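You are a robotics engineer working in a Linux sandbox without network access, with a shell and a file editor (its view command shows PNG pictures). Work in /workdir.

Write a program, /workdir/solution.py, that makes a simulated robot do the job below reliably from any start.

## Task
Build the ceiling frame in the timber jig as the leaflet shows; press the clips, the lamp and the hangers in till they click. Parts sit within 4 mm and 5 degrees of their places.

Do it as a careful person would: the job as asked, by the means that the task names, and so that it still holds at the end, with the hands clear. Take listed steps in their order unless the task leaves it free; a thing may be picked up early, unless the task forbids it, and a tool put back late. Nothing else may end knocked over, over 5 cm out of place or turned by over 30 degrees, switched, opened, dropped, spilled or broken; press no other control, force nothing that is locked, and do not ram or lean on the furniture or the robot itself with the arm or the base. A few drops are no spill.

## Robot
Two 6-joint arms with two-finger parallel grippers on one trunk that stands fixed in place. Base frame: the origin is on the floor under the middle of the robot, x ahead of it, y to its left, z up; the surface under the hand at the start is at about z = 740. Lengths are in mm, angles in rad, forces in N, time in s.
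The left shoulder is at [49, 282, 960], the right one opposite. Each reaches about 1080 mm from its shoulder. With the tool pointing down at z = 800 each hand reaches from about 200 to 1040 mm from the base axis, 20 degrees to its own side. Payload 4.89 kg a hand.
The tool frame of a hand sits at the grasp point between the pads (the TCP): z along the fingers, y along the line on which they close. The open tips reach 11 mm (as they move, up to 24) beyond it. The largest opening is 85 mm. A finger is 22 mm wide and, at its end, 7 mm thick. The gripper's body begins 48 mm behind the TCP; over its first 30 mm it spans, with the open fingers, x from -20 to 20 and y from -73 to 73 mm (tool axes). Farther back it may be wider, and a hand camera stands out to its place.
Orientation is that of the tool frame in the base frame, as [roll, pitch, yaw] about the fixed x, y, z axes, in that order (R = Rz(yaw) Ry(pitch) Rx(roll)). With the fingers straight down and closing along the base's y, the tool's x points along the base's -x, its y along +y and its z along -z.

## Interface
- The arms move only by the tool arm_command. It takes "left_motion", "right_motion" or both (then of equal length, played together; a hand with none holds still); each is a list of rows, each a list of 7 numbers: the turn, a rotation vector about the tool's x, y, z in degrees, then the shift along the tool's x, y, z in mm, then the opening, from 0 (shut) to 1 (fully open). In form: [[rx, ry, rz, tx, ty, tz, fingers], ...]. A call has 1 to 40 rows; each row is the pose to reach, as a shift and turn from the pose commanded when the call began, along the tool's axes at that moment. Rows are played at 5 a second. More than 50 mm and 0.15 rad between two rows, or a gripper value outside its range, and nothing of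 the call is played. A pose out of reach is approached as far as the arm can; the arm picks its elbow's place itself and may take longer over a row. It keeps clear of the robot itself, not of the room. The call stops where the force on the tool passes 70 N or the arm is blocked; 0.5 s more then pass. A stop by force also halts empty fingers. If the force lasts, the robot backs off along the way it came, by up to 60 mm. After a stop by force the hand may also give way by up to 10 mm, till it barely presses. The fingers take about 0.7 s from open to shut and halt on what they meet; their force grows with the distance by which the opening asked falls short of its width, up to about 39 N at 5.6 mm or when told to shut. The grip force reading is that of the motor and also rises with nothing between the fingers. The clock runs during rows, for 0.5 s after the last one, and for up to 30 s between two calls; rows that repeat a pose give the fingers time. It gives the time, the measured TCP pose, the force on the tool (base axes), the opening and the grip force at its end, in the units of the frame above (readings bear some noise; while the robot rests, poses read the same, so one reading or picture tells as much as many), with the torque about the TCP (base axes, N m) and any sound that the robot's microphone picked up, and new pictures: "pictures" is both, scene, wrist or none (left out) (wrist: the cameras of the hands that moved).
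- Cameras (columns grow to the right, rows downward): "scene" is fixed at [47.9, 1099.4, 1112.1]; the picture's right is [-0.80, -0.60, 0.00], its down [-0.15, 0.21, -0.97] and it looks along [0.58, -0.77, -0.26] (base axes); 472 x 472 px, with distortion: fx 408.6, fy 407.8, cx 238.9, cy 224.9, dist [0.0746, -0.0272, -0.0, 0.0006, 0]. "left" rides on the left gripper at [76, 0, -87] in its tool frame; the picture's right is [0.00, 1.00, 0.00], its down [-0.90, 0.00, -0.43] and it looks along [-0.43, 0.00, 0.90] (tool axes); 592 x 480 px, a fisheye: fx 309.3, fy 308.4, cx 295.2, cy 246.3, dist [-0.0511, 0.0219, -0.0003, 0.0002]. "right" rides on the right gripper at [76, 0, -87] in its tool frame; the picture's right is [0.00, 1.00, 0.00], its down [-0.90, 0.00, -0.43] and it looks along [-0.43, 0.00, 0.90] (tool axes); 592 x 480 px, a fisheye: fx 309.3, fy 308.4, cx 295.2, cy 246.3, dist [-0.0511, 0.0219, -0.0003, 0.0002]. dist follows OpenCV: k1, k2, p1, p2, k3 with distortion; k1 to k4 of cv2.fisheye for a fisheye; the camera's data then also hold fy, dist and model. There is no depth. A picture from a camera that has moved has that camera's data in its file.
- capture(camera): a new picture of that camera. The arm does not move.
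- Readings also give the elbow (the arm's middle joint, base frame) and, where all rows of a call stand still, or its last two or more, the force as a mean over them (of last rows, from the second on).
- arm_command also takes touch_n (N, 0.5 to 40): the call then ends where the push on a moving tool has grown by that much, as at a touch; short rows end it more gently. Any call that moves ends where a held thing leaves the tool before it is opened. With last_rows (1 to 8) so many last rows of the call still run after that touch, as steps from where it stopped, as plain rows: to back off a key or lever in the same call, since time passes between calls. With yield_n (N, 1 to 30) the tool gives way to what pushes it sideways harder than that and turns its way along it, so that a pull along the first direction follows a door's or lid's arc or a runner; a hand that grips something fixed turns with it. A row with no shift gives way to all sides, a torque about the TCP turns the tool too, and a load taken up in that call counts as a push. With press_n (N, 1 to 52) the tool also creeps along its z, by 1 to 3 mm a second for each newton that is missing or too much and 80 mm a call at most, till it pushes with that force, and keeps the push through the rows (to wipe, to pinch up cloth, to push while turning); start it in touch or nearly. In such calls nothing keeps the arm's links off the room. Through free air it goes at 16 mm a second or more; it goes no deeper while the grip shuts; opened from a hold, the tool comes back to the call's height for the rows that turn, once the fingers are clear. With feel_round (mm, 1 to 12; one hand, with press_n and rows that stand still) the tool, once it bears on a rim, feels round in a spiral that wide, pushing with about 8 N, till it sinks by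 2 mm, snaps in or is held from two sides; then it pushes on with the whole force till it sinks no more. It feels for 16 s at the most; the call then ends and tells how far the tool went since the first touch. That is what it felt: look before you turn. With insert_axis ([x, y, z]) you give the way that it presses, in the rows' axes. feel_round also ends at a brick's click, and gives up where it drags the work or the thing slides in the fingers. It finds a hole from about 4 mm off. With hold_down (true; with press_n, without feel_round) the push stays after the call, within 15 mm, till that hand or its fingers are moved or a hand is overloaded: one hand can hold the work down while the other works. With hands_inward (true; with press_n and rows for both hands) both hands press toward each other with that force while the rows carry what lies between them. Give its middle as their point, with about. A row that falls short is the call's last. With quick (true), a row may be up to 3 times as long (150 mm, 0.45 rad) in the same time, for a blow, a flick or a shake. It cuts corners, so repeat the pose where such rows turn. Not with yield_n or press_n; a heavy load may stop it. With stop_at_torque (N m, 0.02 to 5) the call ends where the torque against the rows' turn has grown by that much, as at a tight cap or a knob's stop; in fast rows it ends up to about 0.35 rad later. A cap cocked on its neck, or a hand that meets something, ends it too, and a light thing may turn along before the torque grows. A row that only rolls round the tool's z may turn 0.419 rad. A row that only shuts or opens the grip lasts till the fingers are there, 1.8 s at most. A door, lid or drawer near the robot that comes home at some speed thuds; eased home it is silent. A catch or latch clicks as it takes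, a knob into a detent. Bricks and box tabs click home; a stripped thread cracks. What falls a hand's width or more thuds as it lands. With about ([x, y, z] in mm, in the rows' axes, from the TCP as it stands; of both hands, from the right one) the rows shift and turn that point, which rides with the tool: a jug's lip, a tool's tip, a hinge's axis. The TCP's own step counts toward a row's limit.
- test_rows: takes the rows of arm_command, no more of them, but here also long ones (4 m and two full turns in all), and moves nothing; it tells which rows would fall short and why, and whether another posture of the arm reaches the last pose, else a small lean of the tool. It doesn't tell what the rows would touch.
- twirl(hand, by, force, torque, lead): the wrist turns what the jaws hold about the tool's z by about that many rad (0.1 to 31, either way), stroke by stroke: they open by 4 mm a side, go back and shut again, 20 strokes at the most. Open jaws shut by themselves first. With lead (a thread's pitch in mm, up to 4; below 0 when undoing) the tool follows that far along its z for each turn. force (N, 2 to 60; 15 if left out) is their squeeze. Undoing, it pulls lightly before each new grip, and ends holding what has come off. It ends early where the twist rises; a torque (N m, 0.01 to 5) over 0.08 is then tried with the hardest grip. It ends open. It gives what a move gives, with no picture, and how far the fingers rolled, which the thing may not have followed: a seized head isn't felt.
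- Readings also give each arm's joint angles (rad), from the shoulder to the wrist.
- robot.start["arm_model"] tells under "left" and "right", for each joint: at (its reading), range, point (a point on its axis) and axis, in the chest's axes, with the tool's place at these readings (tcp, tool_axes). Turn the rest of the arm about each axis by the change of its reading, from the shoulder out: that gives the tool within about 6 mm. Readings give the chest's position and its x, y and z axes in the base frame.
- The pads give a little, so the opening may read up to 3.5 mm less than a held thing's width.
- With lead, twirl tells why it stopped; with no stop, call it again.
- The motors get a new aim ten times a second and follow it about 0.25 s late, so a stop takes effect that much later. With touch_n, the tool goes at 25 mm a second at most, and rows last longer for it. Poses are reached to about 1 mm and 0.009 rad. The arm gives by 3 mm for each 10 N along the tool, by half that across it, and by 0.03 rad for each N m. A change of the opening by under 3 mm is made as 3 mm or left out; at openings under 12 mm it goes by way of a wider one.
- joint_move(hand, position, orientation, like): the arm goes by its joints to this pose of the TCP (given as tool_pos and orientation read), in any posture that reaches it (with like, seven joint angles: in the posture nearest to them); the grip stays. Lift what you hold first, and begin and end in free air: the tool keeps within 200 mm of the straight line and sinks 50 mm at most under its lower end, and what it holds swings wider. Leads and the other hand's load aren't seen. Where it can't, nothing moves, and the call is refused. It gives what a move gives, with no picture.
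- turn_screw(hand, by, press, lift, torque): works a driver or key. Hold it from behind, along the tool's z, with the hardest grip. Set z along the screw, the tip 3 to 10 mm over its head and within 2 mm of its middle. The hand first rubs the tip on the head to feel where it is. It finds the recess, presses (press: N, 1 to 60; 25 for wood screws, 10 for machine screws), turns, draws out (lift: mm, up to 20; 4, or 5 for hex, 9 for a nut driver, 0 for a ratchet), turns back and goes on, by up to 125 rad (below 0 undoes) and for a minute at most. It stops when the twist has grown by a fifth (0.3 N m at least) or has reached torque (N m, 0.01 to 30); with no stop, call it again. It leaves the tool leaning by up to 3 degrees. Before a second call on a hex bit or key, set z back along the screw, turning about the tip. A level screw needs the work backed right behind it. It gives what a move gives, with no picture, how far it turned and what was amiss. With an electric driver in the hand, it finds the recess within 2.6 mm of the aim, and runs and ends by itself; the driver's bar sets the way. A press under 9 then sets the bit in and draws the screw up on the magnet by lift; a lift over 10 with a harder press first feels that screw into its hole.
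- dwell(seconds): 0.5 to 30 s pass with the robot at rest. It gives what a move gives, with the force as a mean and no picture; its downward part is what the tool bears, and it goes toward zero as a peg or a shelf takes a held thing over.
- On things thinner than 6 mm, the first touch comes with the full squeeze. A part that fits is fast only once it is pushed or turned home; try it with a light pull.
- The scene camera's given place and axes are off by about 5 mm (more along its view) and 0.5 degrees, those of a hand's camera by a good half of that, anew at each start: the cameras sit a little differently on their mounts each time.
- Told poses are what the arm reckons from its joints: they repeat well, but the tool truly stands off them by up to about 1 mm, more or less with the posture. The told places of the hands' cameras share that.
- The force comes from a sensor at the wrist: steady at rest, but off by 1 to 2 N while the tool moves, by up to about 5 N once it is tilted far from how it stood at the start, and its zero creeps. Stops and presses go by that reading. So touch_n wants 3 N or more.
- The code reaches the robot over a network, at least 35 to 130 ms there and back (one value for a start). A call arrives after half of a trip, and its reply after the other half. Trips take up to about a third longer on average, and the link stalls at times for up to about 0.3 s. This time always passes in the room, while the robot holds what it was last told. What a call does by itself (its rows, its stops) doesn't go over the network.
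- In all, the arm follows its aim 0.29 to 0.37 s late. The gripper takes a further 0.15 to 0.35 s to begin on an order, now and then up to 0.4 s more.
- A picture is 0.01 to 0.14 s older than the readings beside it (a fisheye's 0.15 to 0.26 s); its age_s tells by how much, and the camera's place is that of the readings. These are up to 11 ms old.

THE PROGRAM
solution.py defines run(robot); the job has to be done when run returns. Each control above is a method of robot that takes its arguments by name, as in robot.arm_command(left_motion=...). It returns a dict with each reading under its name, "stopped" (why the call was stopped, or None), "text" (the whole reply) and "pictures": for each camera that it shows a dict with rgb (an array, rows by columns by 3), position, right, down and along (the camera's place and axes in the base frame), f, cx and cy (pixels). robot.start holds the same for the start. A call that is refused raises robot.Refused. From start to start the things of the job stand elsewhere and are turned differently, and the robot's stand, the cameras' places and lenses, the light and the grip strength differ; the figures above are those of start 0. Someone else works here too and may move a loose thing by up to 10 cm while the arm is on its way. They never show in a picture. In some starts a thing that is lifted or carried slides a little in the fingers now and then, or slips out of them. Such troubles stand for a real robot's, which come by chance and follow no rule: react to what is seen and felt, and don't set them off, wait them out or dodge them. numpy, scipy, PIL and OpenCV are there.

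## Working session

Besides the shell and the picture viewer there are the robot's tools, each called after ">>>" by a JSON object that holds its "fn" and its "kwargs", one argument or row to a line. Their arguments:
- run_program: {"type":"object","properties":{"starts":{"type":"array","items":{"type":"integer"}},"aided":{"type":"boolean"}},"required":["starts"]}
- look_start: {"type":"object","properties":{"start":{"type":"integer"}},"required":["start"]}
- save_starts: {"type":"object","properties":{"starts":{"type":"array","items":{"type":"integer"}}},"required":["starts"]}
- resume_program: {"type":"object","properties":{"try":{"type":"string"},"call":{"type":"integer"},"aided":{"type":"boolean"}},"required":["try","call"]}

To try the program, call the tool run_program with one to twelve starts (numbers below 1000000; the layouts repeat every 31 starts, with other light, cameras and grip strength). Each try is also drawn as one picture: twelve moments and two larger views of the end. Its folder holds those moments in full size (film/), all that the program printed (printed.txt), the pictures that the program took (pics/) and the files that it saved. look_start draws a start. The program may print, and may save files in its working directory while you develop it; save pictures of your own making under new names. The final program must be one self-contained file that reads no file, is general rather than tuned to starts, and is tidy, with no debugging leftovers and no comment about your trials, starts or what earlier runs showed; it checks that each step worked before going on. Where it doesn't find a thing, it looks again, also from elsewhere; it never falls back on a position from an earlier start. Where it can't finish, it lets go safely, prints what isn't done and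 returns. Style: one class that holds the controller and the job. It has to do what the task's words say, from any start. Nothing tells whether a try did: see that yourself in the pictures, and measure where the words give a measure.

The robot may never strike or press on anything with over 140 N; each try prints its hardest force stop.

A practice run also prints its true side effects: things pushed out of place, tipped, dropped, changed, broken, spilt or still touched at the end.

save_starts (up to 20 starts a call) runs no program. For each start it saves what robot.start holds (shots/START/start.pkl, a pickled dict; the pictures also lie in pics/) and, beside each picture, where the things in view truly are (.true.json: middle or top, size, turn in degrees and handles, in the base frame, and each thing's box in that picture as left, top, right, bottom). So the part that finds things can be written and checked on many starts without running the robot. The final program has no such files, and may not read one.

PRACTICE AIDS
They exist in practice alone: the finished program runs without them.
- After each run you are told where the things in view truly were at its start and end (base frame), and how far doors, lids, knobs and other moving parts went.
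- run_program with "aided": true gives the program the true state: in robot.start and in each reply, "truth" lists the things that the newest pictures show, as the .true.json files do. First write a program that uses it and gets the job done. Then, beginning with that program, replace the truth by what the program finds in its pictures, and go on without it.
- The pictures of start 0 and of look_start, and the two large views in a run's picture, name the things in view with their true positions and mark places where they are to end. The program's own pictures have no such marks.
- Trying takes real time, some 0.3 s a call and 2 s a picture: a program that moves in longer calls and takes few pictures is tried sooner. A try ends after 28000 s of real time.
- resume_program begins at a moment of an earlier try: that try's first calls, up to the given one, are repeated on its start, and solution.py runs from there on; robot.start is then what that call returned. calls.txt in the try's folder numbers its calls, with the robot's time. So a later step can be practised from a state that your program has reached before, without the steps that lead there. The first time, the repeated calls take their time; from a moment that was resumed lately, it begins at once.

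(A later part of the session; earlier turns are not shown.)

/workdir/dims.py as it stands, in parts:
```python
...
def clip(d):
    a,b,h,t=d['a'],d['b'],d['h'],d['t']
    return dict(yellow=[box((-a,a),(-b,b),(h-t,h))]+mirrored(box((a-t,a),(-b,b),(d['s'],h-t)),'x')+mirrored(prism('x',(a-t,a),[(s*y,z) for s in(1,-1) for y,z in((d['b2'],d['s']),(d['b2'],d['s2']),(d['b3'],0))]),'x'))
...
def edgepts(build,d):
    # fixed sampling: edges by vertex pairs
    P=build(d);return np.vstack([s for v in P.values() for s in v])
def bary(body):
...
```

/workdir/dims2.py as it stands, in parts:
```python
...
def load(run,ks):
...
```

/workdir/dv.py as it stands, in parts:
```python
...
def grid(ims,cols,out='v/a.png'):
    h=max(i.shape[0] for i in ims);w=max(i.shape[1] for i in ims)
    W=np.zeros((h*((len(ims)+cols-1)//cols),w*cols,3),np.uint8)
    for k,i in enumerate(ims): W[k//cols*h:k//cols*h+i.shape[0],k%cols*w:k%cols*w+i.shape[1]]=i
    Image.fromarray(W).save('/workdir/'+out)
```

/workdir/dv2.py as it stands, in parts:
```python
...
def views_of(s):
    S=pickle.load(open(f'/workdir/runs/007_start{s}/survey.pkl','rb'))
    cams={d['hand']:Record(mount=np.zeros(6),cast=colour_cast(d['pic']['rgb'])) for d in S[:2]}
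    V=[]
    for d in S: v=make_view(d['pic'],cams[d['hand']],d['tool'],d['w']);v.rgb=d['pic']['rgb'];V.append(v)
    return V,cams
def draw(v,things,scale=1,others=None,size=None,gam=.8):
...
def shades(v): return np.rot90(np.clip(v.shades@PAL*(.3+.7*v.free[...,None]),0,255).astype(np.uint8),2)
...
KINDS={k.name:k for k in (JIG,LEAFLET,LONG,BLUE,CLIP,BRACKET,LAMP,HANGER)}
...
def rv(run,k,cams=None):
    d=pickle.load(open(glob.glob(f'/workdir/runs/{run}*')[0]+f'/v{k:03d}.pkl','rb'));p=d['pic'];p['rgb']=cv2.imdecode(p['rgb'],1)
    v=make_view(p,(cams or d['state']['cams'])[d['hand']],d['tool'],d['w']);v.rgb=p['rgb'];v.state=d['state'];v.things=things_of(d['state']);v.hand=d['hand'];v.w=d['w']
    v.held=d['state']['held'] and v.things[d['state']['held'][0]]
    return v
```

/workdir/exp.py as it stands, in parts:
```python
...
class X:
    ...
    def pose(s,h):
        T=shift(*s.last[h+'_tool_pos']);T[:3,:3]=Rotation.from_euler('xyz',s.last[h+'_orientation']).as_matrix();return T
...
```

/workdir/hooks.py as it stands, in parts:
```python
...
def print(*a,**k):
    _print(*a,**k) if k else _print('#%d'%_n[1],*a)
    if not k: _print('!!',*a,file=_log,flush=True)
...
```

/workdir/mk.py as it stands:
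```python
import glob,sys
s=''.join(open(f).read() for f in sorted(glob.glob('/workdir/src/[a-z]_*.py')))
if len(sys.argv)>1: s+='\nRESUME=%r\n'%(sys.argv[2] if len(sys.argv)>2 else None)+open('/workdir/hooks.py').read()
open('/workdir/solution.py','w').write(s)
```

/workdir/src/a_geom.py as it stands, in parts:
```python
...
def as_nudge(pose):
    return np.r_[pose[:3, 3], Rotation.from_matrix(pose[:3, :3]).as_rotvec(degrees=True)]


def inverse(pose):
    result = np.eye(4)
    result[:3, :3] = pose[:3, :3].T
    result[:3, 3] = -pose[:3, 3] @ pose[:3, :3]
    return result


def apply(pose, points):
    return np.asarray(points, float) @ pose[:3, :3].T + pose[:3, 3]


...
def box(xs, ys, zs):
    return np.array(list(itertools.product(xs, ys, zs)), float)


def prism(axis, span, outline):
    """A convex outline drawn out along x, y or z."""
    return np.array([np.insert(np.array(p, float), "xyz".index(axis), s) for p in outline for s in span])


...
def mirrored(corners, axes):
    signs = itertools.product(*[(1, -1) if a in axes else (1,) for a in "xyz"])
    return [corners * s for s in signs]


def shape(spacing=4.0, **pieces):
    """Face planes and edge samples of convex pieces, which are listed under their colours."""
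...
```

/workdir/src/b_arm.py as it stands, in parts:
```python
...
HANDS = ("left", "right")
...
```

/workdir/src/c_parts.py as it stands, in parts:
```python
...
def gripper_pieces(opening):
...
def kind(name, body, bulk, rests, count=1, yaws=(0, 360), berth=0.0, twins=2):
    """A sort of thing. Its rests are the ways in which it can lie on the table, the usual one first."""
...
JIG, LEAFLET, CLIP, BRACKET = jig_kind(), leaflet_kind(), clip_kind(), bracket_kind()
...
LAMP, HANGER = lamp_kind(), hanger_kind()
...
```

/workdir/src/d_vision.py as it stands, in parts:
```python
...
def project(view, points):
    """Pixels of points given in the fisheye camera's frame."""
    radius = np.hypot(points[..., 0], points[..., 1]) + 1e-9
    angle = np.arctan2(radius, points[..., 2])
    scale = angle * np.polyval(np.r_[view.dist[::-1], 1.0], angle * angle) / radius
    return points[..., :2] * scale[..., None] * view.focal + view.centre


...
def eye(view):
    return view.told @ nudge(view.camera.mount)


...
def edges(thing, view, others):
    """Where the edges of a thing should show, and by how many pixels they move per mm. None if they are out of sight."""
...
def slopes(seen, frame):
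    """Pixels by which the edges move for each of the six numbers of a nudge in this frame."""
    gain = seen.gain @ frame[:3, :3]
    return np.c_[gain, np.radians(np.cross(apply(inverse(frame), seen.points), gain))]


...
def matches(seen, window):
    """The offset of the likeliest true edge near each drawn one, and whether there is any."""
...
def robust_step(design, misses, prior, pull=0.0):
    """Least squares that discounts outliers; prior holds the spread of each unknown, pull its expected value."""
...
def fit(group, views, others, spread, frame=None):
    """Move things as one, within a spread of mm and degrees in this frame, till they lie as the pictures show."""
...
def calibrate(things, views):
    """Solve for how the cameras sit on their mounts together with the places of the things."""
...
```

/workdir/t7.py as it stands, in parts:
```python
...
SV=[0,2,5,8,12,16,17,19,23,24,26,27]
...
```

>>> {"fn": "run_program", "kwargs": {
  "starts": [0,1,2,5]
}}

```text
start 0: the program ran to its end; ended at 73 s after 27 calls; force stops 0; side effects: cf long0 is still touched; picture: runs/011_start0/film.png
truly, at the start (base frame, mm): long channel middle [884.0, 568.0, 753.0], turned 109.0 degrees; blue-ended channel middle [616.0, 589.0, 753.0], turned 136.0 degrees; long channel middle [570.0, 414.0, 753.0], turned 1.0 degrees; blue-ended channel middle [583.0, -120.0, 753.0], turned 177.0 degrees; lamp bracket middle [652.0, -261.0, 753.0], turned 99.0 degrees; cross clip middle [430.0, -210.0, 760.0], turned -1.0 degrees; cross clip middle [447.0, -391.0, 760.0], turned 167.0 degrees; ceiling hanger middle [605.0, 326.0, 756.0], turned -15.0 degrees; cross clip middle [519.0, -254.0, 760.0], turned -70.0 degrees; cross clip middle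 [625.0, -390.0, 760.0], turned 84.0 degrees; ceiling hanger middle [812.0, -113.0, 756.0], turned -12.0 degrees; spot lamp middle [795.0, -327.0, 767.0], turned 83.0 degrees; leaflet middle [873.0, 173.0, 873.0], turned -89.0 degrees
truly, at the end (base frame, mm): long channel middle [884.0, 569.0, 803.0], turned 108.0 degrees; blue-ended channel middle [616.0, 589.0, 753.0], turned 136.0 degrees; long channel middle [570.0, 414.0, 753.0], turned 1.0 degrees; blue-ended channel middle [583.0, -120.0, 753.0], turned 177.0 degrees; lamp bracket middle [652.0, -261.0, 753.0], turned 99.0 degrees; cross clip middle [430.0, -210.0, 760.0], turned -1.0 degrees; cross clip middle [447.0, -391.0, 760.0], turned 167.0 degrees; ceiling hanger middle [605.0, 326.0, 756.0], turned -15.0 degrees; cross clip middle [519.0, -254.0, 760.0], turned -70.0 degrees; cross clip middle [625.0, -390.0, 760.0], turned 84.0 degrees; ceiling hanger middle [812.0, -113.0, 756.0], turned -12.0 degrees; spot lamp middle [795.0, -327.0, 767.0], turned 83.0 degrees; leaflet middle [873.0, 173.0, 873.0], turned -89.0 degrees
#27  "solution.py", line 1095, in take
    self.fit_in_hand(hand, self.look(hand))
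                           ~~~~~~~~~^^^^^^
  File "solution.py", line 991, in look
    picture = self.robot.capture(camera=hand)["pictures"][hand]
              ~~~~~~~~~~~~~~~~~~^^^^^^^^^^^^^
  File "solution.py", line 1279, in capture
    _pk.dump(dict(pic=p,hand=camera,tool=s.b.tool(camera),w=s.b.width(camera),state=_state(s.b),call=_n[1]),open(f'v{_n[0]:03d}.pkl','wb'));_w(f'  #{_n[1]} pic',_n[0]);_n[0]+=1
                                                                                    ~~~~~~^^^^^
  File "solution.py", line 1268, in _state
    held=s.held and ([t is s.held.part for t in s.things].index(True),s.held.offset,s.held.width))
                                                                                    ^^^^^^^^^^^^
AttributeError: 'types.SimpleNamespace' object has no attribute 'width'

start 1: the program ran to its end; ended at 71 s after 27 calls; force stops 0; side effects: cf long0 is still touched; picture: runs/011_start1/film.png
truly, at the start (base frame, mm): long channel middle [647.0, 329.0, 753.0], turned -4.0 degrees; blue-ended channel middle [755.0, 585.0, 753.0], turned -75.0 degrees; long channel middle [956.0, 499.0, 753.0], turned 67.0 degrees; blue-ended channel middle [648.0, -114.0, 753.0], turned -1.0 degrees; lamp bracket middle [932.0, -263.0, 753.0], turned -50.0 degrees; cross clip middle [647.0, -430.0, 760.0], turned 69.0 degrees; cross clip middle [532.0, -366.0, 760.0], turned 36.0 degrees; ceiling hanger middle [611.0, 638.0, 756.0], turned -1.0 degrees; cross clip middle [649.0, -224.0, 760.0], turned -162.0 degrees; cross clip middle [946.0, -378.0, 760.0], turned 160.0 degrees; ceiling hanger middle [836.0, -147.0, 756.0], turned -75.0 degrees; spot lamp middle [540.0, -237.0, 767.0], turned -118.0 degrees
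truly, at the end (base frame, mm): long channel middle [647.0, 329.0, 804.0], turned -4.0 degrees; blue-ended channel middle [755.0, 585.0, 753.0], turned -75.0 degrees; long channel middle [956.0, 499.0, 753.0], turned 67.0 degrees; blue-ended channel middle [648.0, -114.0, 753.0], turned -1.0 degrees; lamp bracket middle [932.0, -263.0, 753.0], turned -50.0 degrees; cross clip middle [647.0, -430.0, 760.0], turned 69.0 degrees; cross clip middle [532.0, -366.0, 760.0], turned 36.0 degrees; ceiling hanger middle [611.0, 638.0, 756.0], turned -1.0 degrees; cross clip middle [649.0, -224.0, 760.0], turned -162.0 degrees; cross clip middle [946.0, -378.0, 760.0], turned 160.0 degrees; ceiling hanger middle [836.0, -147.0, 756.0], turned -75.0 degrees; spot lamp middle [540.0, -237.0, 767.0], turned -118.0 degrees; leaflet middle [1033.0, 104.0, 873.0], turned -83.0 degrees
#27  "solution.py", line 1095, in take
    self.fit_in_hand(hand, self.look(hand))
                           ~~~~~~~~~^^^^^^
  File "solution.py", line 991, in look
    picture = self.robot.capture(camera=hand)["pictures"][hand]
              ~~~~~~~~~~~~~~~~~~^^^^^^^^^^^^^
  File "solution.py", line 1279, in capture
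    _pk.dump(dict(pic=p,hand=camera,tool=s.b.tool(camera),w=s.b.width(camera),state=_state(s.b),call=_n[1]),open(f'v{_n[0]:03d}.pkl','wb'));_w(f'  #{_n[1]} pic',_n[0]);_n[0]+=1
                                                                                    ~~~~~~^^^^^
  File "solution.py", line 1268, in _state
    held=s.held and ([t is s.held.part for t in s.things].index(True),s.held.offset,s.held.width))
                                                                                    ^^^^^^^^^^^^
AttributeError: 'types.SimpleNamespace' object has no attribute 'width'

start 2: the program ran to its end; ended at 135 s after 45 calls; force stops 0; side effects: cf long0 is still touched; picture: runs/011_start2/film.png
truly, at the start (base frame, mm): long channel middle [777.0, 322.0, 753.0], turned -1.0 degrees; blue-ended channel middle [853.0, 595.0, 753.0], turned 105.0 degrees; long channel middle [759.0, 418.0, 753.0], turned -1.0 degrees; blue-ended channel middle [738.0, -122.0, 753.0], turned -1.0 degrees; lamp bracket middle [886.0, -267.0, 753.0], turned -112.0 degrees; cross clip middle [815.0, -438.0, 760.0], turned 12.0 degrees; cross clip middle [653.0, -207.0, 760.0], turned -19.0 degrees; ceiling hanger middle [1038.0, 385.0, 756.0], turned 177.0 degrees; cross clip middle [645.0, -309.0, 760.0], turned -75.0 degrees; cross clip middle [748.0, -279.0, 760.0], turned 67.0 degrees; ceiling hanger middle [1016.0, -258.0, 756.0], turned -55.0 degrees; spot lamp middle [934.0, -108.0, 767.0], turned 130.0 degrees
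truly, at the end (base frame, mm): long channel middle [778.0, 323.0, 803.0], turned -1.0 degrees; blue-ended channel middle [853.0, 595.0, 753.0], turned 105.0 degrees; long channel middle [759.0, 418.0, 753.0], turned -1.0 degrees; blue-ended channel middle [738.0, -122.0, 753.0], turned -1.0 degrees; lamp bracket middle [886.0, -267.0, 753.0], turned -112.0 degrees; cross clip middle [815.0, -438.0, 760.0], turned 12.0 degrees; cross clip middle [653.0, -207.0, 760.0], turned -19.0 degrees; ceiling hanger middle [1038.0, 385.0, 756.0], turned 177.0 degrees; cross clip middle [645.0, -309.0, 760.0], turned -75.0 degrees; cross clip middle [748.0, -279.0, 760.0], turned 67.0 degrees; ceiling hanger middle [1016.0, -258.0, 756.0], turned -55.0 degrees; spot lamp middle [934.0, -108.0, 767.0], turned 130.0 degrees; leaflet middle [1107.0, 102.0, 873.0], turned -93.0 degrees
#45  "solution.py", line 1095, in take
    self.fit_in_hand(hand, self.look(hand))
                           ~~~~~~~~~^^^^^^
  File "solution.py", line 991, in look
    picture = self.robot.capture(camera=hand)["pictures"][hand]
              ~~~~~~~~~~~~~~~~~~^^^^^^^^^^^^^
  File "solution.py", line 1279, in capture
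    _pk.dump(dict(pic=p,hand=camera,tool=s.b.tool(camera),w=s.b.width(camera),state=_state(s.b),call=_n[1]),open(f'v{_n[0]:03d}.pkl','wb'));_w(f'  #{_n[1]} pic',_n[0]);_n[0]+=1
                                                                                    ~~~~~~^^^^^
  File "solution.py", line 1268, in _state
    held=s.held and ([t is s.held.part for t in s.things].index(True),s.held.offset,s.held.width))
                                                                                    ^^^^^^^^^^^^
AttributeError: 'types.SimpleNamespace' object has no attribute 'width'

start 5: the program ran to its end; ended at 70 s after 27 calls; force stops 0; side effects: cf long1 is still touched; picture: runs/011_start5/film.png
truly, at the start (base frame, mm): long channel middle [651.0, 361.0, 753.0], turned 1.0 degrees; blue-ended channel middle [607.0, 646.0, 753.0], turned -54.0 degrees; long channel middle [593.0, 457.0, 753.0], turned -1.0 degrees; blue-ended channel middle [609.0, -76.0, 753.0], turned -1.0 degrees; lamp bracket middle [705.0, -177.0, 753.0], turned -92.0 degrees; cross clip middle [513.0, -322.0, 760.0], turned -53.0 degrees; cross clip middle [613.0, -352.0, 760.0], turned 39.0 degrees; ceiling hanger middle [831.0, 573.0, 756.0], turned 6.0 degrees; cross clip middle [571.0, -212.0, 760.0], turned -71.0 degrees; cross clip middle [920.0, -208.0, 760.0], turned -79.0 degrees; ceiling hanger middle [817.0, 121.0, 756.0], turned 78.0 degrees; spot lamp middle [720.0, -287.0, 767.0], turned -51.0 degrees
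truly, at the end (base frame, mm): long channel middle [651.0, 361.0, 753.0], turned 1.0 degrees; blue-ended channel middle [607.0, 646.0, 753.0], turned -54.0 degrees; long channel middle [594.0, 459.0, 803.0], turned -1.0 degrees; blue-ended channel middle [609.0, -76.0, 753.0], turned -1.0 degrees; lamp bracket middle [705.0, -177.0, 753.0], turned -92.0 degrees; cross clip middle [513.0, -322.0, 760.0], turned -53.0 degrees; cross clip middle [613.0, -352.0, 760.0], turned 39.0 degrees; ceiling hanger middle [831.0, 573.0, 756.0], turned 6.0 degrees; cross clip middle [571.0, -212.0, 760.0], turned -71.0 degrees; cross clip middle [920.0, -208.0, 760.0], turned -79.0 degrees; ceiling hanger middle [817.0, 121.0, 756.0], turned 78.0 degrees; spot lamp middle [720.0, -287.0, 767.0], turned -51.0 degrees; leaflet middle [964.0, 208.0, 873.0], turned -88.0 degrees
#27  "solution.py", line 1095, in take
    self.fit_in_hand(hand, self.look(hand))
                           ~~~~~~~~~^^^^^^
  File "solution.py", line 991, in look
    picture = self.robot.capture(camera=hand)["pictures"][hand]
              ~~~~~~~~~~~~~~~~~~^^^^^^^^^^^^^
  File "solution.py", line 1279, in capture
    _pk.dump(dict(pic=p,hand=camera,tool=s.b.tool(camera),w=s.b.width(camera),state=_state(s.b),call=_n[1]),open(f'v{_n[0]:03d}.pkl','wb'));_w(f'  #{_n[1]} pic',_n[0]);_n[0]+=1
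                                                                                    ~~~~~~^^^^^
  File "solution.py", line 1268, in _state
    held=s.held and ([t is s.held.part for t in s.things].index(True),s.held.offset,s.held.width))
                                                                                    ^^^^^^^^^^^^
AttributeError: 'types.SimpleNamespace' object has no attribute 'width'
```

```bash
cd /workdir && export OMP_NUM_THREADS=1 OPENBLAS_NUM_THREADS=1 && sed -i 's/,s.held.offset,s.held.width))/,s.held.offset))/' hooks.py && python mk.py dev && for s in 0 1 2 5; do grep -vE "^  #" runs/011_start$s/log.txt | grep -vE "^ +(File|self|picture|~|_pk|held|\^)|Attri|survey" | cut -c1-110 | sed -n '1,30p' | awk '{printf "%s | ", $0}' | tr -s ' '; echo; done
```

```text
mount left [ 2.02 0.2 1.43 -0.16 0.15 -0.35] | mount right [ 1.67 0.34 -0.53 -0.26 -0.03 -0.11] | jig [584.7 100.4 766. ] 0.79 | leaflet [874.1 173.8 872.5] 0.64 | blue-ended channel [ 582.5 -120.2 753.5] 0.75 | blue-ended channel [614.8 590. 753.5] 0.68 | long channel [882.7 569.8 753.5] 0.69 | long channel [569.4 414.8 753.5] 0.59 | cross clip [ 446.4 -391.1 759.8] 0.83 | cross clip [ 518.4 -253.8 759.8] 0.79 | cross clip [ 624.2 -390.2 759.8] 0.75 | cross clip [ 429.3 -209.8 759.9] 0.71 | lamp bracket [ 652.2 -261.2 752.7] 0.68 | ceiling hanger [ 811.2 -112.9 756. ] 0.46 | ceiling hanger [603.3 327.1 756. ] 0.45 | spot lamp [ 791.8 -328.7 766.5] 0.47 | == long channel [70. 0.] direct left cost 2.2 from [882.7 569.8 753.5] to [654.7 100.4 752. ] tilt 0,0 | fit long c [-1. 0.9 0. 0. 0. -0. ] e1.00 c1.00 sh0.86 | !! "solution.py", line 1095, in take | | 
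mount left [ 0.05 -0.13 -0.29 -0.15 0.02 0.34] | mount right [ 2.69 -2.35 1.56 0.22 -0.05 -0.19] | jig [685.1 99.7 766. ] 0.75 | leaflet [1018.7 244.1 872.5] 0.51 | blue-ended channel [755.7 585. 753.5] 0.82 | blue-ended channel [ 648. -114. 753.5] 0.71 | long channel [647.6 328.5 753.5] 0.7 | cross clip [ 531.2 -365.6 759.8] 0.64 | cross clip [ 646.1 -429.3 759.9] 0.59 | cross clip [ 648.6 -224.2 759.8] 0.59 | cross clip [ 945.1 -378.2 759.9] 0.53 | lamp bracket [ 930.8 -263. 752.8] 0.46 | ceiling hanger [610.9 637.1 756. ] 0.57 | ceiling hanger [ 836.5 -145.7 756. ] 0.38 | spot lamp [ 543.5 -238.7 766.5] 0.55 | long channel [950.1 483.6 753.5] 0.72 | == long channel [70. 0.] direct left cost 2.3 from [647.6 328.5 753.5] to [755.1 99.6 752. ] tilt 0,0 | fit long c [ 0.8 0.8 -0. 0. -0. -0.1] e1.00 c0.98 sh0.85 | !! "solution.py", line 1095, in take | | 
mount left [ 2.63 3.37 -7.91 -0.07 -0.02 -0.09] | mount right [ 1.52 -0.21 -2.03 -0.22 -0.01 -0.23] | jig [786.4 99.5 766. ] 0.69 | leaflet [1110.5 100. 872.5] 0.67 | blue-ended channel [ 738.9 -122.6 753.5] 0.75 | blue-ended channel [854.4 594.4 753.5] 0.69 | long channel [760.5 418.3 753.5] 0.74 | long channel [779.3 322.1 753.5] 0.7 | cross clip [ 646.3 -309.1 759.8] 0.81 | cross clip [ 748.3 -280. 759.9] 0.8 | cross clip [ 653.9 -207.3 759.8] 0.8 | cross clip [ 815.7 -438.4 759.8] 0.71 | lamp bracket [ 886.5 -267.3 752.7] 0.72 | ceiling hanger [1016.1 -257.8 756. ] 0.38 | ceiling hanger [1039.5 385. 756. ] 0.36 | spot lamp [ 933.1 -109. 766.5] 0.5 | == long channel [70. 0.] direct left cost 3.0 from [779.3 322.1 753.5] to [856.4 99.4 752. ] tilt 0,0 | fit long c [-5.7 0.6 0. 0. -0. -0. ] e1.00 c1.01 sh0.75 | !! "solution.py", line 1095, in take | | 
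mount left [-1.06 1.17 2.53 -0.17 0.26 -0.11] | mount right [-3.08 2.66 -1.61 -0.19 -0.09 -0.25] | jig [635. 150.9 766. ] 0.74 | leaflet [964.1 210.9 872.5] 0.65 | blue-ended channel [610. -75.4 753.5] 0.79 | blue-ended channel [604.3 647.3 753.5] 0.7 | long channel [591.9 458. 753.5] 0.69 | long channel [650.4 362.2 753.5] 0.62 | cross clip [ 572.2 -211.7 759.8] 0.71 | cross clip [ 514.3 -322.1 759.8] 0.66 | cross clip [ 614.1 -352.1 759.8] 0.58 | cross clip [ 921.2 -206.7 759.8] 0.55 | lamp bracket [ 706.3 -176.3 752.7] 0.62 | ceiling hanger [828.5 574.4 756. ] 0.51 | ceiling hanger [816.6 121.3 756. ] 0.41 | spot lamp [ 714.2 -286.1 766.5] 0.48 | == long channel [70. 0.] direct left cost 2.9 from [591.9 458. 753.5] to [705. 151.1 752. ] tilt 0,0 | fit long c [ 1.7 0.7 0. 0. -0. -0. ] e1.00 c1.02 sh0.87 | !! "solution.py", line 1095, in take | | 
```

```bash
cd /workdir && export OMP_NUM_THREADS=1 OPENBLAS_NUM_THREADS=1 && cat > t20.py <<'E'
from dv2 import *
ims=[]
T=rv('011_start1',8).things
for k in (0,3,5): ims.append(draw(rv('011_start1',k),[T[1]],1,others=[]))
G=Record(kind=Record(body=shape(3,black=gripper_pieces(85.2)[:2])))
for r,k in (('011_start2',1),('011_start1',5),('008',1)):
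    v=rv(r,k);v.camera.mount=rv(r,16 if r[-1]=='2' else 8).state['cams'][v.hand].mount;G.pose=v.tool;v.free[:]=1
    ims.append(draw(v,[G],2,others=[],gam=.6)[:420,100:692])
grid(ims,3)
E
python t20.py
```

```text
(no output)
```

View /workdir/v/a.png

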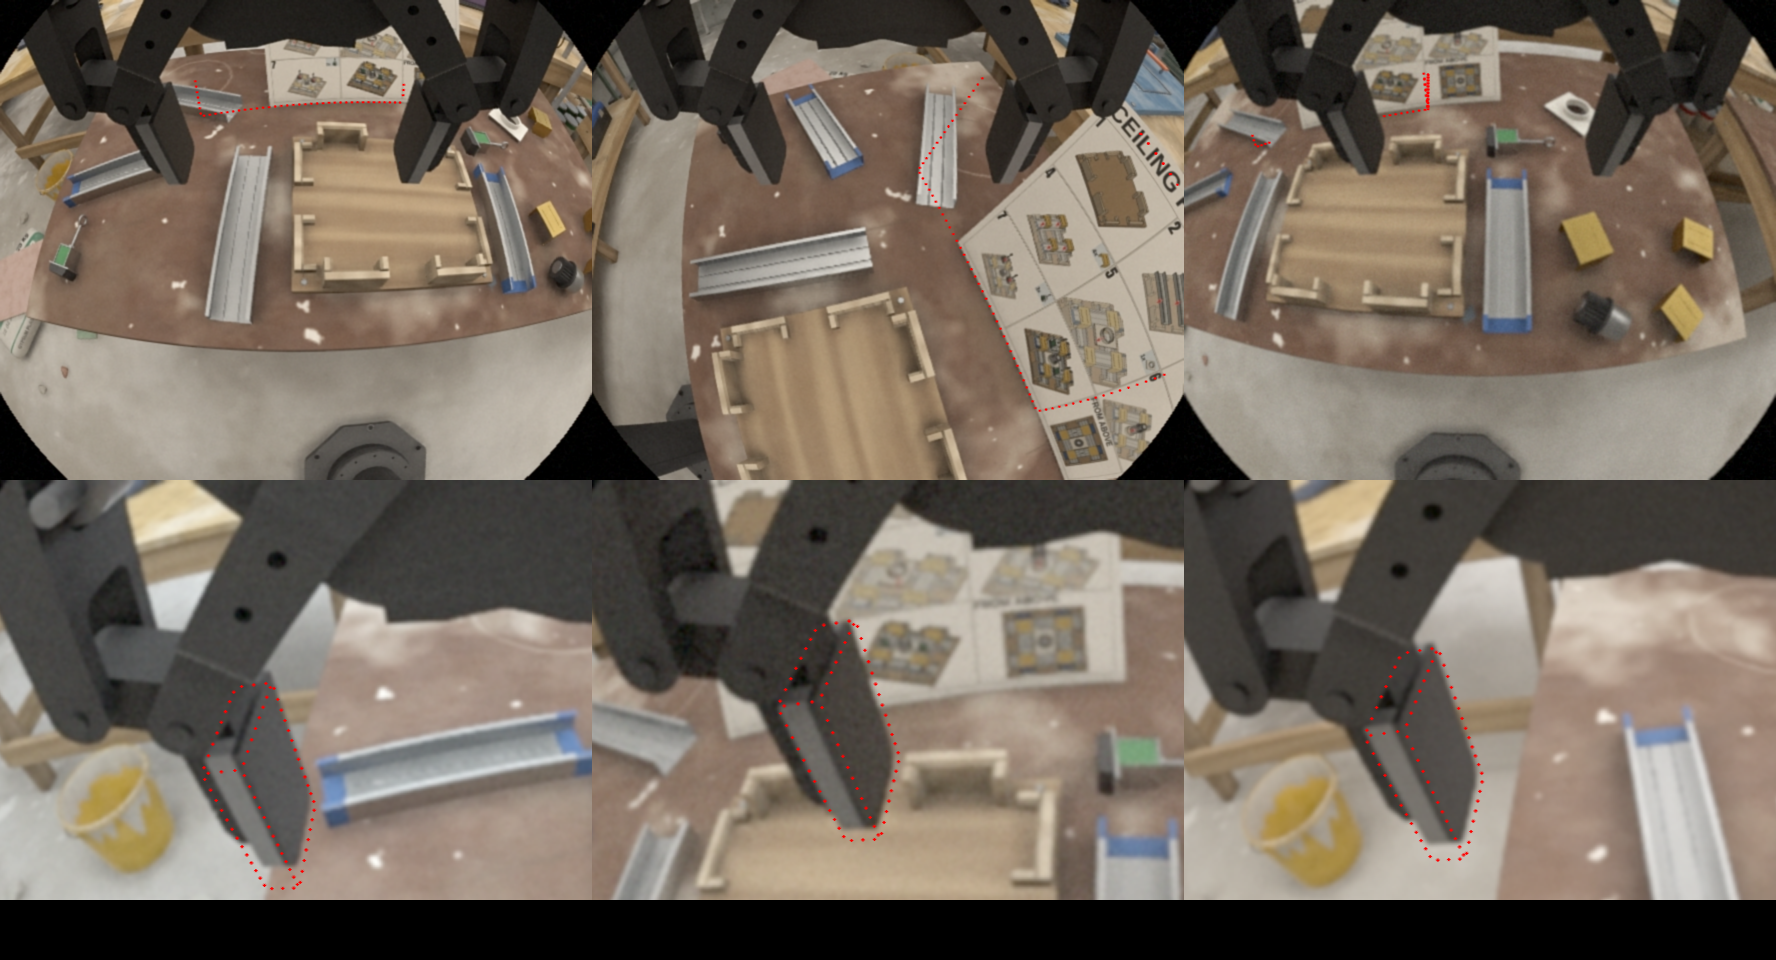

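```bash
cd /workdir && export OMP_NUM_THREADS=1 OPENBLAS_NUM_THREADS=1 && cat > t21.py <<'E'
from dv2 import *
import copy
def tipview(V):
    v=copy.copy(V[0]);v.tone=np.float32(np.mean([u.tone for u in V],axis=0));v.free=np.ones_like(v.free);v.told=inverse(v.tool)@v.told;v.tool=np.eye(4);return v
out=[]
for s in SV:
    V,c=views_of(s);T=[Record(kind=KINDS[n],pose=p) for n,p in pickle.load(open(f'v/found{s}.pkl','rb'))]
    for i in range(2): calibrate([t for t in T if t.kind not in(LEAFLET,LAMP)],V)
    for h in HANDS: out.append((s,h,tipview([v for v in V if v.camera is c[h]])));print(s,h,c[h].mount)
V=[rv('008',k) for k in range(8)]
for h,m in (('left',[-0.68, -1.98, -2.44,  0.11, -0.24,  0.29]),('right',[ 1.61, -0.03, -2.15, -0.02,  0.07, -0.22])):
    v=tipview([v for v in V if v.hand==h]);v.camera.mount=np.array(m);out.append(('008',h,v))
for s,h,v in out: v.shades=v.shades[:1,:1];v.rgb=None;v.state=v.things=v.held=None
pickle.dump(out,open('v/tips.pkl','wb'))
ims=[cv2.resize((255*np.clip((v.tone/255)**2*2,0,1)**.7).astype(np.uint8)[::-1,::-1][60:200,110:210].copy(),None,fx=4,fy=4,interpolation=cv2.INTER_CUBIC) for s,h,v in out[-4:]]
grid(ims,4)
E
python t21.py | paste - - 
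```

```text
0 left [-0.03 -0.3   1.72 -0.23  0.1  -0.27]	0 right [ 0.19 -0.28 -0.75 -0.29 -0.07 -0.13]
2 left [ 0.14  2.99 -7.85 -0.12  0.04 -0.2 ]	2 right [-0.2   1.17 -1.44 -0.17 -0.07 -0.25]
5 left [ 1.23  0.24  1.6  -0.07  0.18  0.07]	5 right [-1.19  0.34 -2.86 -0.05 -0.12 -0.15]
8 left [-1.62 -1.27 -1.3  -0.09 -0.07 -0.17]	8 right [ 1.42  3.04 -2.97 -0.12  0.22 -0.24]
12 left [-1.2  -0.15 -2.14  0.01 -0.28  0.29]	12 right [ 1.21  1.89 -1.97 -0.03  0.09 -0.22]
16 left [-0.96  1.42  1.64 -0.21 -0.02  0.06]	16 right [ 0.93 -1.99 -0.16 -0.03  0.15 -0.12]
17 left [-0.24 -2.18  1.01 -0.12 -0.02  0.18]	17 right [ 0.65  0.35  2.57  0.04 -0.14 -0.05]
19 left [ 0.57 -0.65  2.24 -0.14  0.01  0.13]	19 right [-0.82 -1.58  1.28 -0.26  0.39 -0.05]
23 left [ 0.37  2.25 -2.   -0.16  0.06  0.11]	23 right [-0.35  1.97 -7.57 -0.14 -0.08 -0.09]
24 left [ 3.09 -0.25 -0.62 -0.13 -0.38 -0.06]	24 right [-2.7   2.12 -3.62 -0.12 -0.17 -0.19]
26 left [ 2.03 -2.65 -6.14  0.01 -0.07  0.07]	26 right [-1.66  4.5   1.25 -0.18 -0.12 -0.3 ]
27 left [ 1.54 -2.5  -2.6  -0.08 -0.03 -0.04]	27 right [-1.52  1.49  4.23 -0.11  0.2  -0.24]
```

```bash
cd /workdir && export OMP_NUM_THREADS=1 OPENBLAS_NUM_THREADS=1 && cat > t22.py <<'E'
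from dv2 import *
import dims as D
out=pickle.load(open('v/tips.pkl','rb'))
def build(d): return dict(black=mirrored(prism('x',(-d['fb'],d['fx']),[(d['y0'],d['z1']),(d['y1'],d['z1']),(d['y1']+d['t1'],d['z0']),(d['y0']+d['t0'],d['z0'])]),'y'))
d=dict(fx=11,fb=11,y0=42.7,y1=50,z1=8.5,z0=-28.5,t0=0,t1=0);ks=list(d)
m0=[v.camera.mount.copy() for s,h,v in out]
for s,h,v in out: v.shades=np.zeros((480,592,10),np.float32)
def thing(): 
    b=shape(1.5,**build(d));return Record(kind=Record(body=b,middle=np.zeros(3),radius=60),pose=np.eye(4))
for it,w in enumerate((3,3,2.5,2,2,1.5,1.5)):
    t=thing();a,c,wt=D.bary(t.kind.body);C=t.kind.body.corners;J={}
    for k in ks: dC=(D.edgepts(build,{**d,k:d[k]+.01})-C)/.01;J[k]=dC[a]*(1-wt)+dC[c]*wt
    tree=cKDTree(t.kind.body.points);A=[];m=[]
    for i,(s,h,v) in enumerate(out):
        if it<2:
            t.pose=np.eye(4);F=eye(v);fit([t],[v],[],(4,4,4,0,0,0),F);v.camera.mount[:3]-=as_nudge(inverse(F)@t.pose@F)[:3];t.pose=np.eye(4)
        e=edges(t,v,[]);mm,g=matches(e,w);ix=tree.query(e.points)[1];R=np.zeros((len(mm),len(ks)+6*len(out)))
        R[:,:len(ks)]=np.array([(J[k][ix]*e.gain).sum(1) for k in ks]).T;R[:,len(ks)+6*i:][:,:6]=-slopes(e,eye(v));A.append(R[g]);m.append(mm[g])
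    prior=np.r_[.3,.3,1,1,3,3,.5,.5,np.concatenate([[.4]*3+[.03]*3 if s=='008' else [1.2]*3+[.06]*3 for s,h,v in out])]
    pull=np.r_[11-d['fx'],11-d['fb'],0,0,0,0,0,0,np.concatenate([a-v.camera.mount for a,(s,h,v) in zip(m0,out)])]
    A=np.vstack(A)*.4;m=np.concatenate(m)*.4;x=robust_step(A,m,prior,pull)
    for k,a in zip(ks,x): d[k]+=a
    for i,(s,h,v) in enumerate(out): v.camera.mount=v.camera.mount+x[len(ks)+6*i:][:6]
    print(w,np.median(np.abs(m-A@x))/.4,len(m),{k:round(float(a),2) for k,a in d.items()})
dm=np.array([v.camera.mount-a for a,(s,h,v) in zip(m0,out)]);print(dm[0::2].mean(0),dm[1::2].mean(0),dm.std(0),dm[-2:],np.mean([v.camera.mount for s,h,v in out],axis=0),np.std([v.camera.mount for s,h,v in out],axis=0))
print([ (s,h,v.camera.mount) for s,h,v in out if s in(12,'008')])
t=thing();grid([draw(v,[t],4,others=[],gam=.5)[200:800,440:840] for s,h,v in out[2:6]],4)
E
python t22.py
```

```text
3 0.23127031944378207 5479 {'fx': 10.96, 'fb': 10.89, 'y0': 42.76, 'y1': 49.37, 'z1': 10.21, 'z0': -26.93, 't0': -0.03, 't1': -0.02}
3 0.328386603844102 5786 {'fx': 11.11, 'fb': 11.01, 'y0': 42.84, 'y1': 49.02, 'z1': 10.4, 'z0': -27.08, 't0': -0.23, 't1': -0.11}
2.5 0.35801914495192166 5756 {'fx': 11.31, 'fb': 11.16, 'y0': 42.99, 'y1': 48.84, 'z1': 10.74, 'z0': -27.08, 't0': -0.36, 't1': -0.06}
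2 0.36194489953877984 5767 {'fx': 11.44, 'fb': 11.25, 'y0': 43.08, 'y1': 48.71, 'z1': 10.97, 'z0': -27.06, 't0': -0.42, 't1': 0.02}
2 0.33558089583490064 5928 {'fx': 11.74, 'fb': 11.48, 'y0': 43.16, 'y1': 48.32, 'z1': 11.18, 'z0': -26.94, 't0': -0.4, 't1': 0.27}
1.5 0.25452407043802544 5636 {'fx': 11.99, 'fb': 11.67, 'y0': 43.12, 'y1': 47.94, 'z1': 11.1, 'z0': -26.78, 't0': -0.23, 't1': 0.57}
1.5 0.23031164998694498 5767 {'fx': 12.07, 'fb': 11.71, 'y0': 43.08, 'y1': 47.8, 'z1': 11.02, 'z0': -26.71, 't0': -0.15, 't1': 0.67}
[-0.07  0.48  0.52 -0.    0.    0.  ] [ 0.53  0.36  0.11 -0.    0.   -0.  ] [1.63 1.21 0.71 0.   0.01 0.  ] [[-0.26 -0.33 -0.46  0.   -0.   -0.  ]
 [ 0.15 -0.37 -0.24  0.    0.    0.  ]] [ 0.3   0.73 -0.88 -0.11 -0.01 -0.07] [1.94 1.98 3.32 0.09 0.17 0.17]
[(12, 'left', array([-1.1 , -2.19, -2.8 ,  0.02, -0.27,  0.29])), (12, 'right', array([ 1.76, -0.11, -2.6 , -0.02,  0.09, -0.22])), ('008', 'left', array([-0.94, -2.31, -2.9 ,  0.11, -0.24,  0.29])), ('008', 'right', array([ 1.76, -0.4 , -2.39, -0.02,  0.07, -0.22]))]
```

View /workdir/v/a.png

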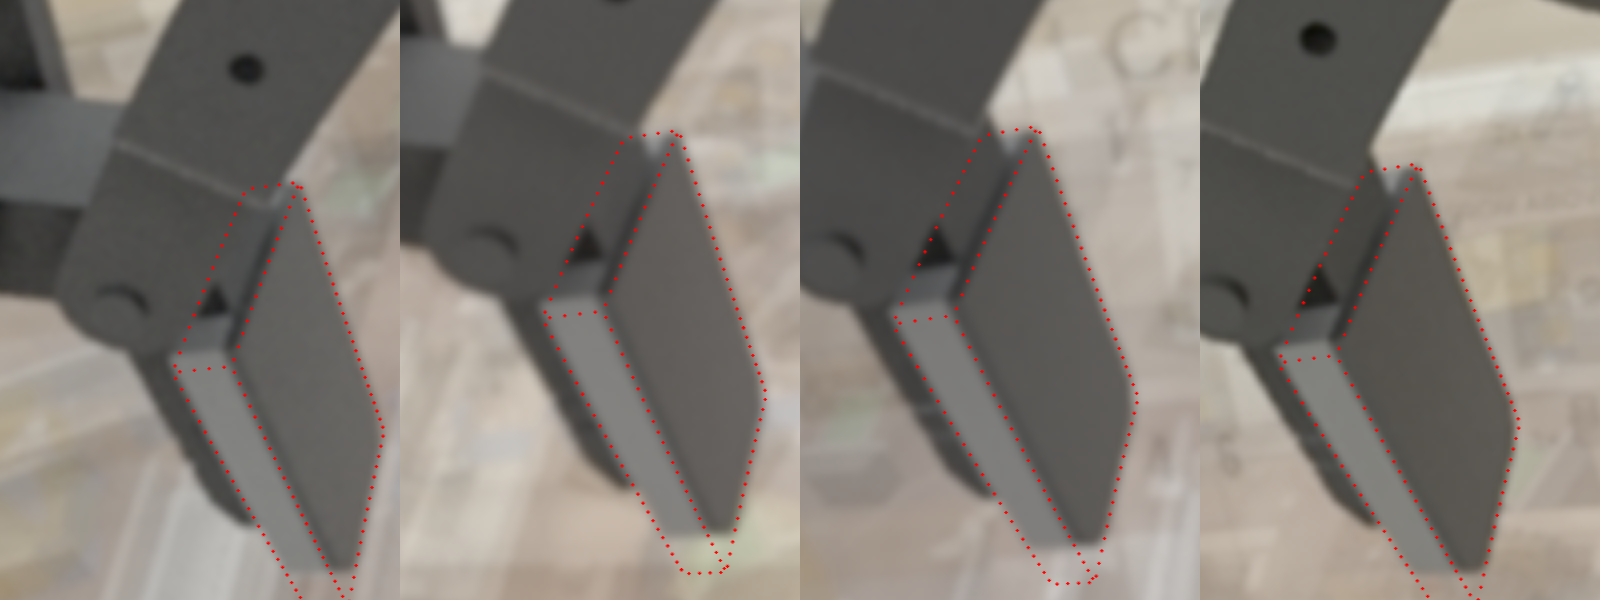

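```bash
cd /workdir && export OMP_NUM_THREADS=1 OPENBLAS_NUM_THREADS=1 && cat > t23.py <<'E'
from dv2 import *
from scipy.optimize import least_squares
out=pickle.load(open('v/tips.pkl','rb'));v=out[3][2]
# corners read from the enlarged crop
for n,(x,y) in dict(neartip=(731,532),fartip=(768,397),fartop=(679,129),neartop=(612,298),outertip=(673,532),outertop=(542,298)).items():
    u=np.array([591-((x-400+440+.5)/4-.5),479-((y+200+.5)/4-.5)])
    for y0 in ((42.6,) if n[0]!='o' else (49,50)):
        r=least_squares(lambda p:project(v,apply(inverse(eye(v)),[p[0],y0,p[1]]))-u,[0,0]);print(n,y0,r.x,r.fun)
E
python t23.py
```

```text
neartip 42.6 [ 2.78 15.96] [-0.  0.]
fartip 42.6 [-17.99  17.67] [0. 0.]
fartop 42.6 [-18.23 -22.68] [0. 0.]
neartop 42.6 [  4.94 -22.05] [-0. -0.]
outertip 49 [ 3.26 14.82] [0. 0.]
outertip 50 [ 1.81 16.86] [ 0. -0.]
outertop 49 [  5.02 -23.15] [0. 0.]
outertop 50 [  3.6  -21.87] [0. 0.]
```

```bash
cd /workdir && export OMP_NUM_THREADS=1 OPENBLAS_NUM_THREADS=1 && python - <<'E'
s=open('t22.py').read()
a=s.index('def build');b=s.index('m0=')
s=s[:a]+'''def build(d): return dict(black=mirrored(np.vstack([box((-d['fb'],d['fx']),(d['y0'],d['y1']),(d['z1'],)),box((-d['fb0'],d['fx0']),(d['y0'],d['y1']),(d['z0'],))]),'y'))
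d=dict(fx=9.2,fb=9.6,y0=42.6,y1=49,z1=8,z0=-28,fb0=10.5,fx0=10.8);ks=list(d)
'''+s[b:]
s=s.replace("np.r_[.3,.3,1,1,3,3,.5,.5,","np.r_[1,1,.3,1,1,1,1,1,").replace("11-d['fx'],11-d['fb'],0,0,0,0,0,0,","0,0,42.6-d['y0'],0,0,0,0,0,")
s=s.replace("enumerate((3,3,2.5,2,2,1.5,1.5))","enumerate((3,3,3,2.5,2,2,1.5,1.5,1.5))")
open('t22.py','w').write(s)
E
python t22.py | tail -6
```

```text
1.5 0.23909893281643058 5216 {'fx': 11.05, 'fb': 10.3, 'y0': 42.43, 'y1': 48.97, 'z1': 9.49, 'z0': -27.31, 'fb0': 10.56, 'fx0': 11.15}
1.5 0.24122335432902375 5181 {'fx': 11.01, 'fb': 10.31, 'y0': 42.43, 'y1': 48.99, 'z1': 9.49, 'z0': -27.31, 'fb0': 10.56, 'fx0': 11.14}
1.5 0.17000996499600232 5175 {'fx': 11.0, 'fb': 10.31, 'y0': 42.43, 'y1': 49.0, 'z1': 9.5, 'z0': -27.32, 'fb0': 10.58, 'fx0': 11.13}
[-0.06  0.36  0.41 -0.    0.    0.  ] [ 0.53  0.22 -0.   -0.    0.   -0.  ] [1.62 1.24 0.64 0.01 0.01 0.01] [[-0.25 -0.41 -0.38  0.   -0.    0.  ]
 [ 0.15 -0.53 -0.29  0.    0.   -0.  ]] [ 0.31  0.6  -0.99 -0.1  -0.01 -0.07] [1.93 1.98 3.22 0.09 0.17 0.17]
[(12, 'left', array([-1.07, -2.33, -2.79,  0.02, -0.27,  0.29])), (12, 'right', array([ 1.76, -0.28, -2.69, -0.02,  0.09, -0.22])), ('008', 'left', array([-0.93, -2.39, -2.82,  0.11, -0.24,  0.29])), ('008', 'right', array([ 1.76, -0.56, -2.44, -0.02,  0.07, -0.22]))]
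```

View /workdir/v/a.png

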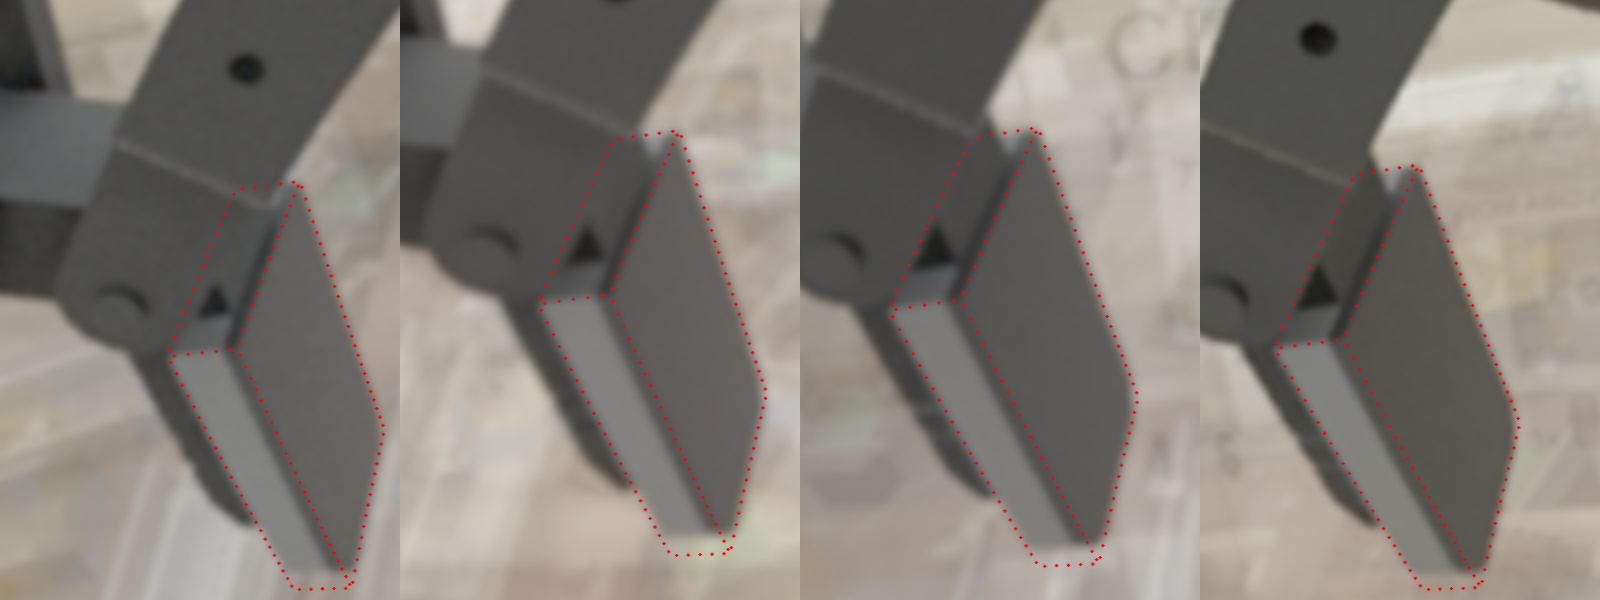

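```bash
cd /workdir && export OMP_NUM_THREADS=1 OPENBLAS_NUM_THREADS=1 && python - <<'E'
s=open('t22.py').read()
a=s.index('def build');b=s.index('m0=')
s=s[:a]+'''def build(d): return dict(black=mirrored(np.vstack([box((-10.5,),(d['y0'],d['y1']),(d['zf'],d['z0f'])),box((10.5,),(d['ya'],d['y1']),(d['zn'],d['z0n']))]),'y'))
d=dict(y0=42.5,ya=43.7,y1=49.3,zn=7.8,zf=10,z0f=-27.3,z0n=-27);ks=list(d)
'''+s[b:]
s=s.replace("np.r_[1,1,.3,1,1,1,1,1,","np.r_[1,1,1,1,1,1,1,").replace("0,0,42.6-d['y0'],0,0,0,0,0,","0,0,0,0,0,0,0,")
s=s.replace("if it<2:","if it<1:").replace("[.4]*3+[.03]*3","[.25]*3+[.03]*3")
open('t22.py','w').write(s)
E
python t22.py | tail -5
```

```text
1.5 0.2696516408015777 5624 {'y0': 42.29, 'ya': 44.03, 'y1': 49.18, 'zn': 13.53, 'zf': 8.94, 'z0f': -25.95, 'z0n': -27.05}
1.5 0.2543482815537123 5659 {'y0': 42.29, 'ya': 44.03, 'y1': 49.19, 'zn': 13.57, 'zf': 8.93, 'z0f': -25.81, 'z0n': -27.08}
[-0.06  0.62  0.56 -0.    0.    0.  ] [ 0.54  0.5   0.18 -0.    0.    0.  ] [1.62 1.23 0.68 0.   0.01 0.01] [[-0.2  -0.27 -0.18  0.01 -0.01  0.  ]
 [ 0.14 -0.22 -0.18  0.    0.   -0.  ]] [ 0.31  0.87 -0.82 -0.1  -0.01 -0.07] [1.94 1.99 3.25 0.09 0.17 0.17]
[(12, 'left', array([-1.09, -2.1 , -2.82,  0.02, -0.27,  0.29])), (12, 'right', array([ 1.78,  0.04, -2.58, -0.02,  0.09, -0.21])), ('008', 'left', array([-0.88, -2.25, -2.62,  0.12, -0.25,  0.29])), ('008', 'right', array([ 1.75, -0.25, -2.33, -0.02,  0.07, -0.22]))]
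```

```bash
cd /workdir && export OMP_NUM_THREADS=1 OPENBLAS_NUM_THREADS=1 && cat >> t22.py <<'E'
from scipy.optimize import least_squares
v=out[3][2]
for n,(x,y) in dict(neartip=(731,532),fartip=(768,397),fartop=(679,129),neartop=(612,298),outertip=(673,532),outertop=(542,298),lighttip=(716,532),lighttop=(601,298)).items():
    u=np.array([591-((x-400+440+.5)/4-.5),479-((y+200+.5)/4-.5)])
    r=least_squares(lambda p:project(v,apply(inverse(eye(v)),[-11 if n[0]=='f' else 11,p[0],p[1]]))-u,[40,0]);print(n,r.x)
E
python t22.py | tail -8
```

```text
neartip [41.05  5.57]
fartip [42.57 10.74]
fartop [ 42.45 -27.24]
neartop [ 42.24 -26.96]
outertip [47.13  5.15]
outertop [ 48.24 -27.92]
lighttip [42.6   5.47]
lighttop [ 43.17 -27.1 ]
```

```bash
cd /workdir && export OMP_NUM_THREADS=1 OPENBLAS_NUM_THREADS=1 && python - <<'E'
s=open('t22.py').read()
s=s[:s.index('from scipy.optimize')]
a=s.index('def build');b=s.index('m0=')
s=s[:a]+'''def build(d): return dict(black=mirrored(np.array([(11,d['a'],d['zt']),(11,d['b'],d['zt']),(11,d['c'],d['zn']),(11,d['d'],d['zn']),(-11,d['e'],d['zt']),(-11,d['f'],d['zf']),(-11,d['b'],d['zt']),(-11,d['d'],d['zf'])]),'y'))
d=dict(a=43.2,b=48.2,c=42.4,d=47.1,e=42.45,f=42.6,zt=-27.3,zn=5.4,zf=10.7);ks=list(d);d0=dict(d)
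'''+s[b:]
s=s.replace("np.r_[1,1,1,1,1,1,1,","np.r_[[.15]*9,").replace("pull=np.r_[0,0,0,0,0,0,0,","pull=np.r_[[d0[k]-d[k] for k in ks],")
open('t22.py','w').write(s)
E
python t22.py | tail -5
```

```text
1.5 0.2909493267806971 5383 {'a': 43.14, 'b': 48.41, 'c': 42.98, 'd': 47.88, 'e': 42.06, 'f': 42.3, 'zt': -27.16, 'zn': 5.21, 'zf': 10.76}
1.5 0.29422714481616086 5398 {'a': 43.14, 'b': 48.41, 'c': 42.98, 'd': 47.88, 'e': 42.07, 'f': 42.29, 'zt': -27.14, 'zn': 5.21, 'zf': 10.76}
[-0.07  1.35  0.94 -0.    0.   -0.  ] [ 0.53  1.24  0.51 -0.    0.   -0.  ] [1.61 1.22 0.72 0.   0.01 0.  ] [[-0.2   0.29  0.02 -0.01 -0.01  0.  ]
 [ 0.11  0.33  0.08 -0.01  0.   -0.  ]] [ 0.3   1.6  -0.47 -0.11 -0.01 -0.07] [1.93 2.   3.32 0.09 0.17 0.17]
[(12, 'left', array([-1.11, -1.32, -2.41,  0.02, -0.28,  0.28])), (12, 'right', array([ 1.75,  0.75, -2.13, -0.02,  0.09, -0.22])), ('008', 'left', array([-0.88, -1.69, -2.42,  0.1 , -0.25,  0.29])), ('008', 'right', array([ 1.72,  0.3 , -2.07, -0.03,  0.07, -0.22]))]
```

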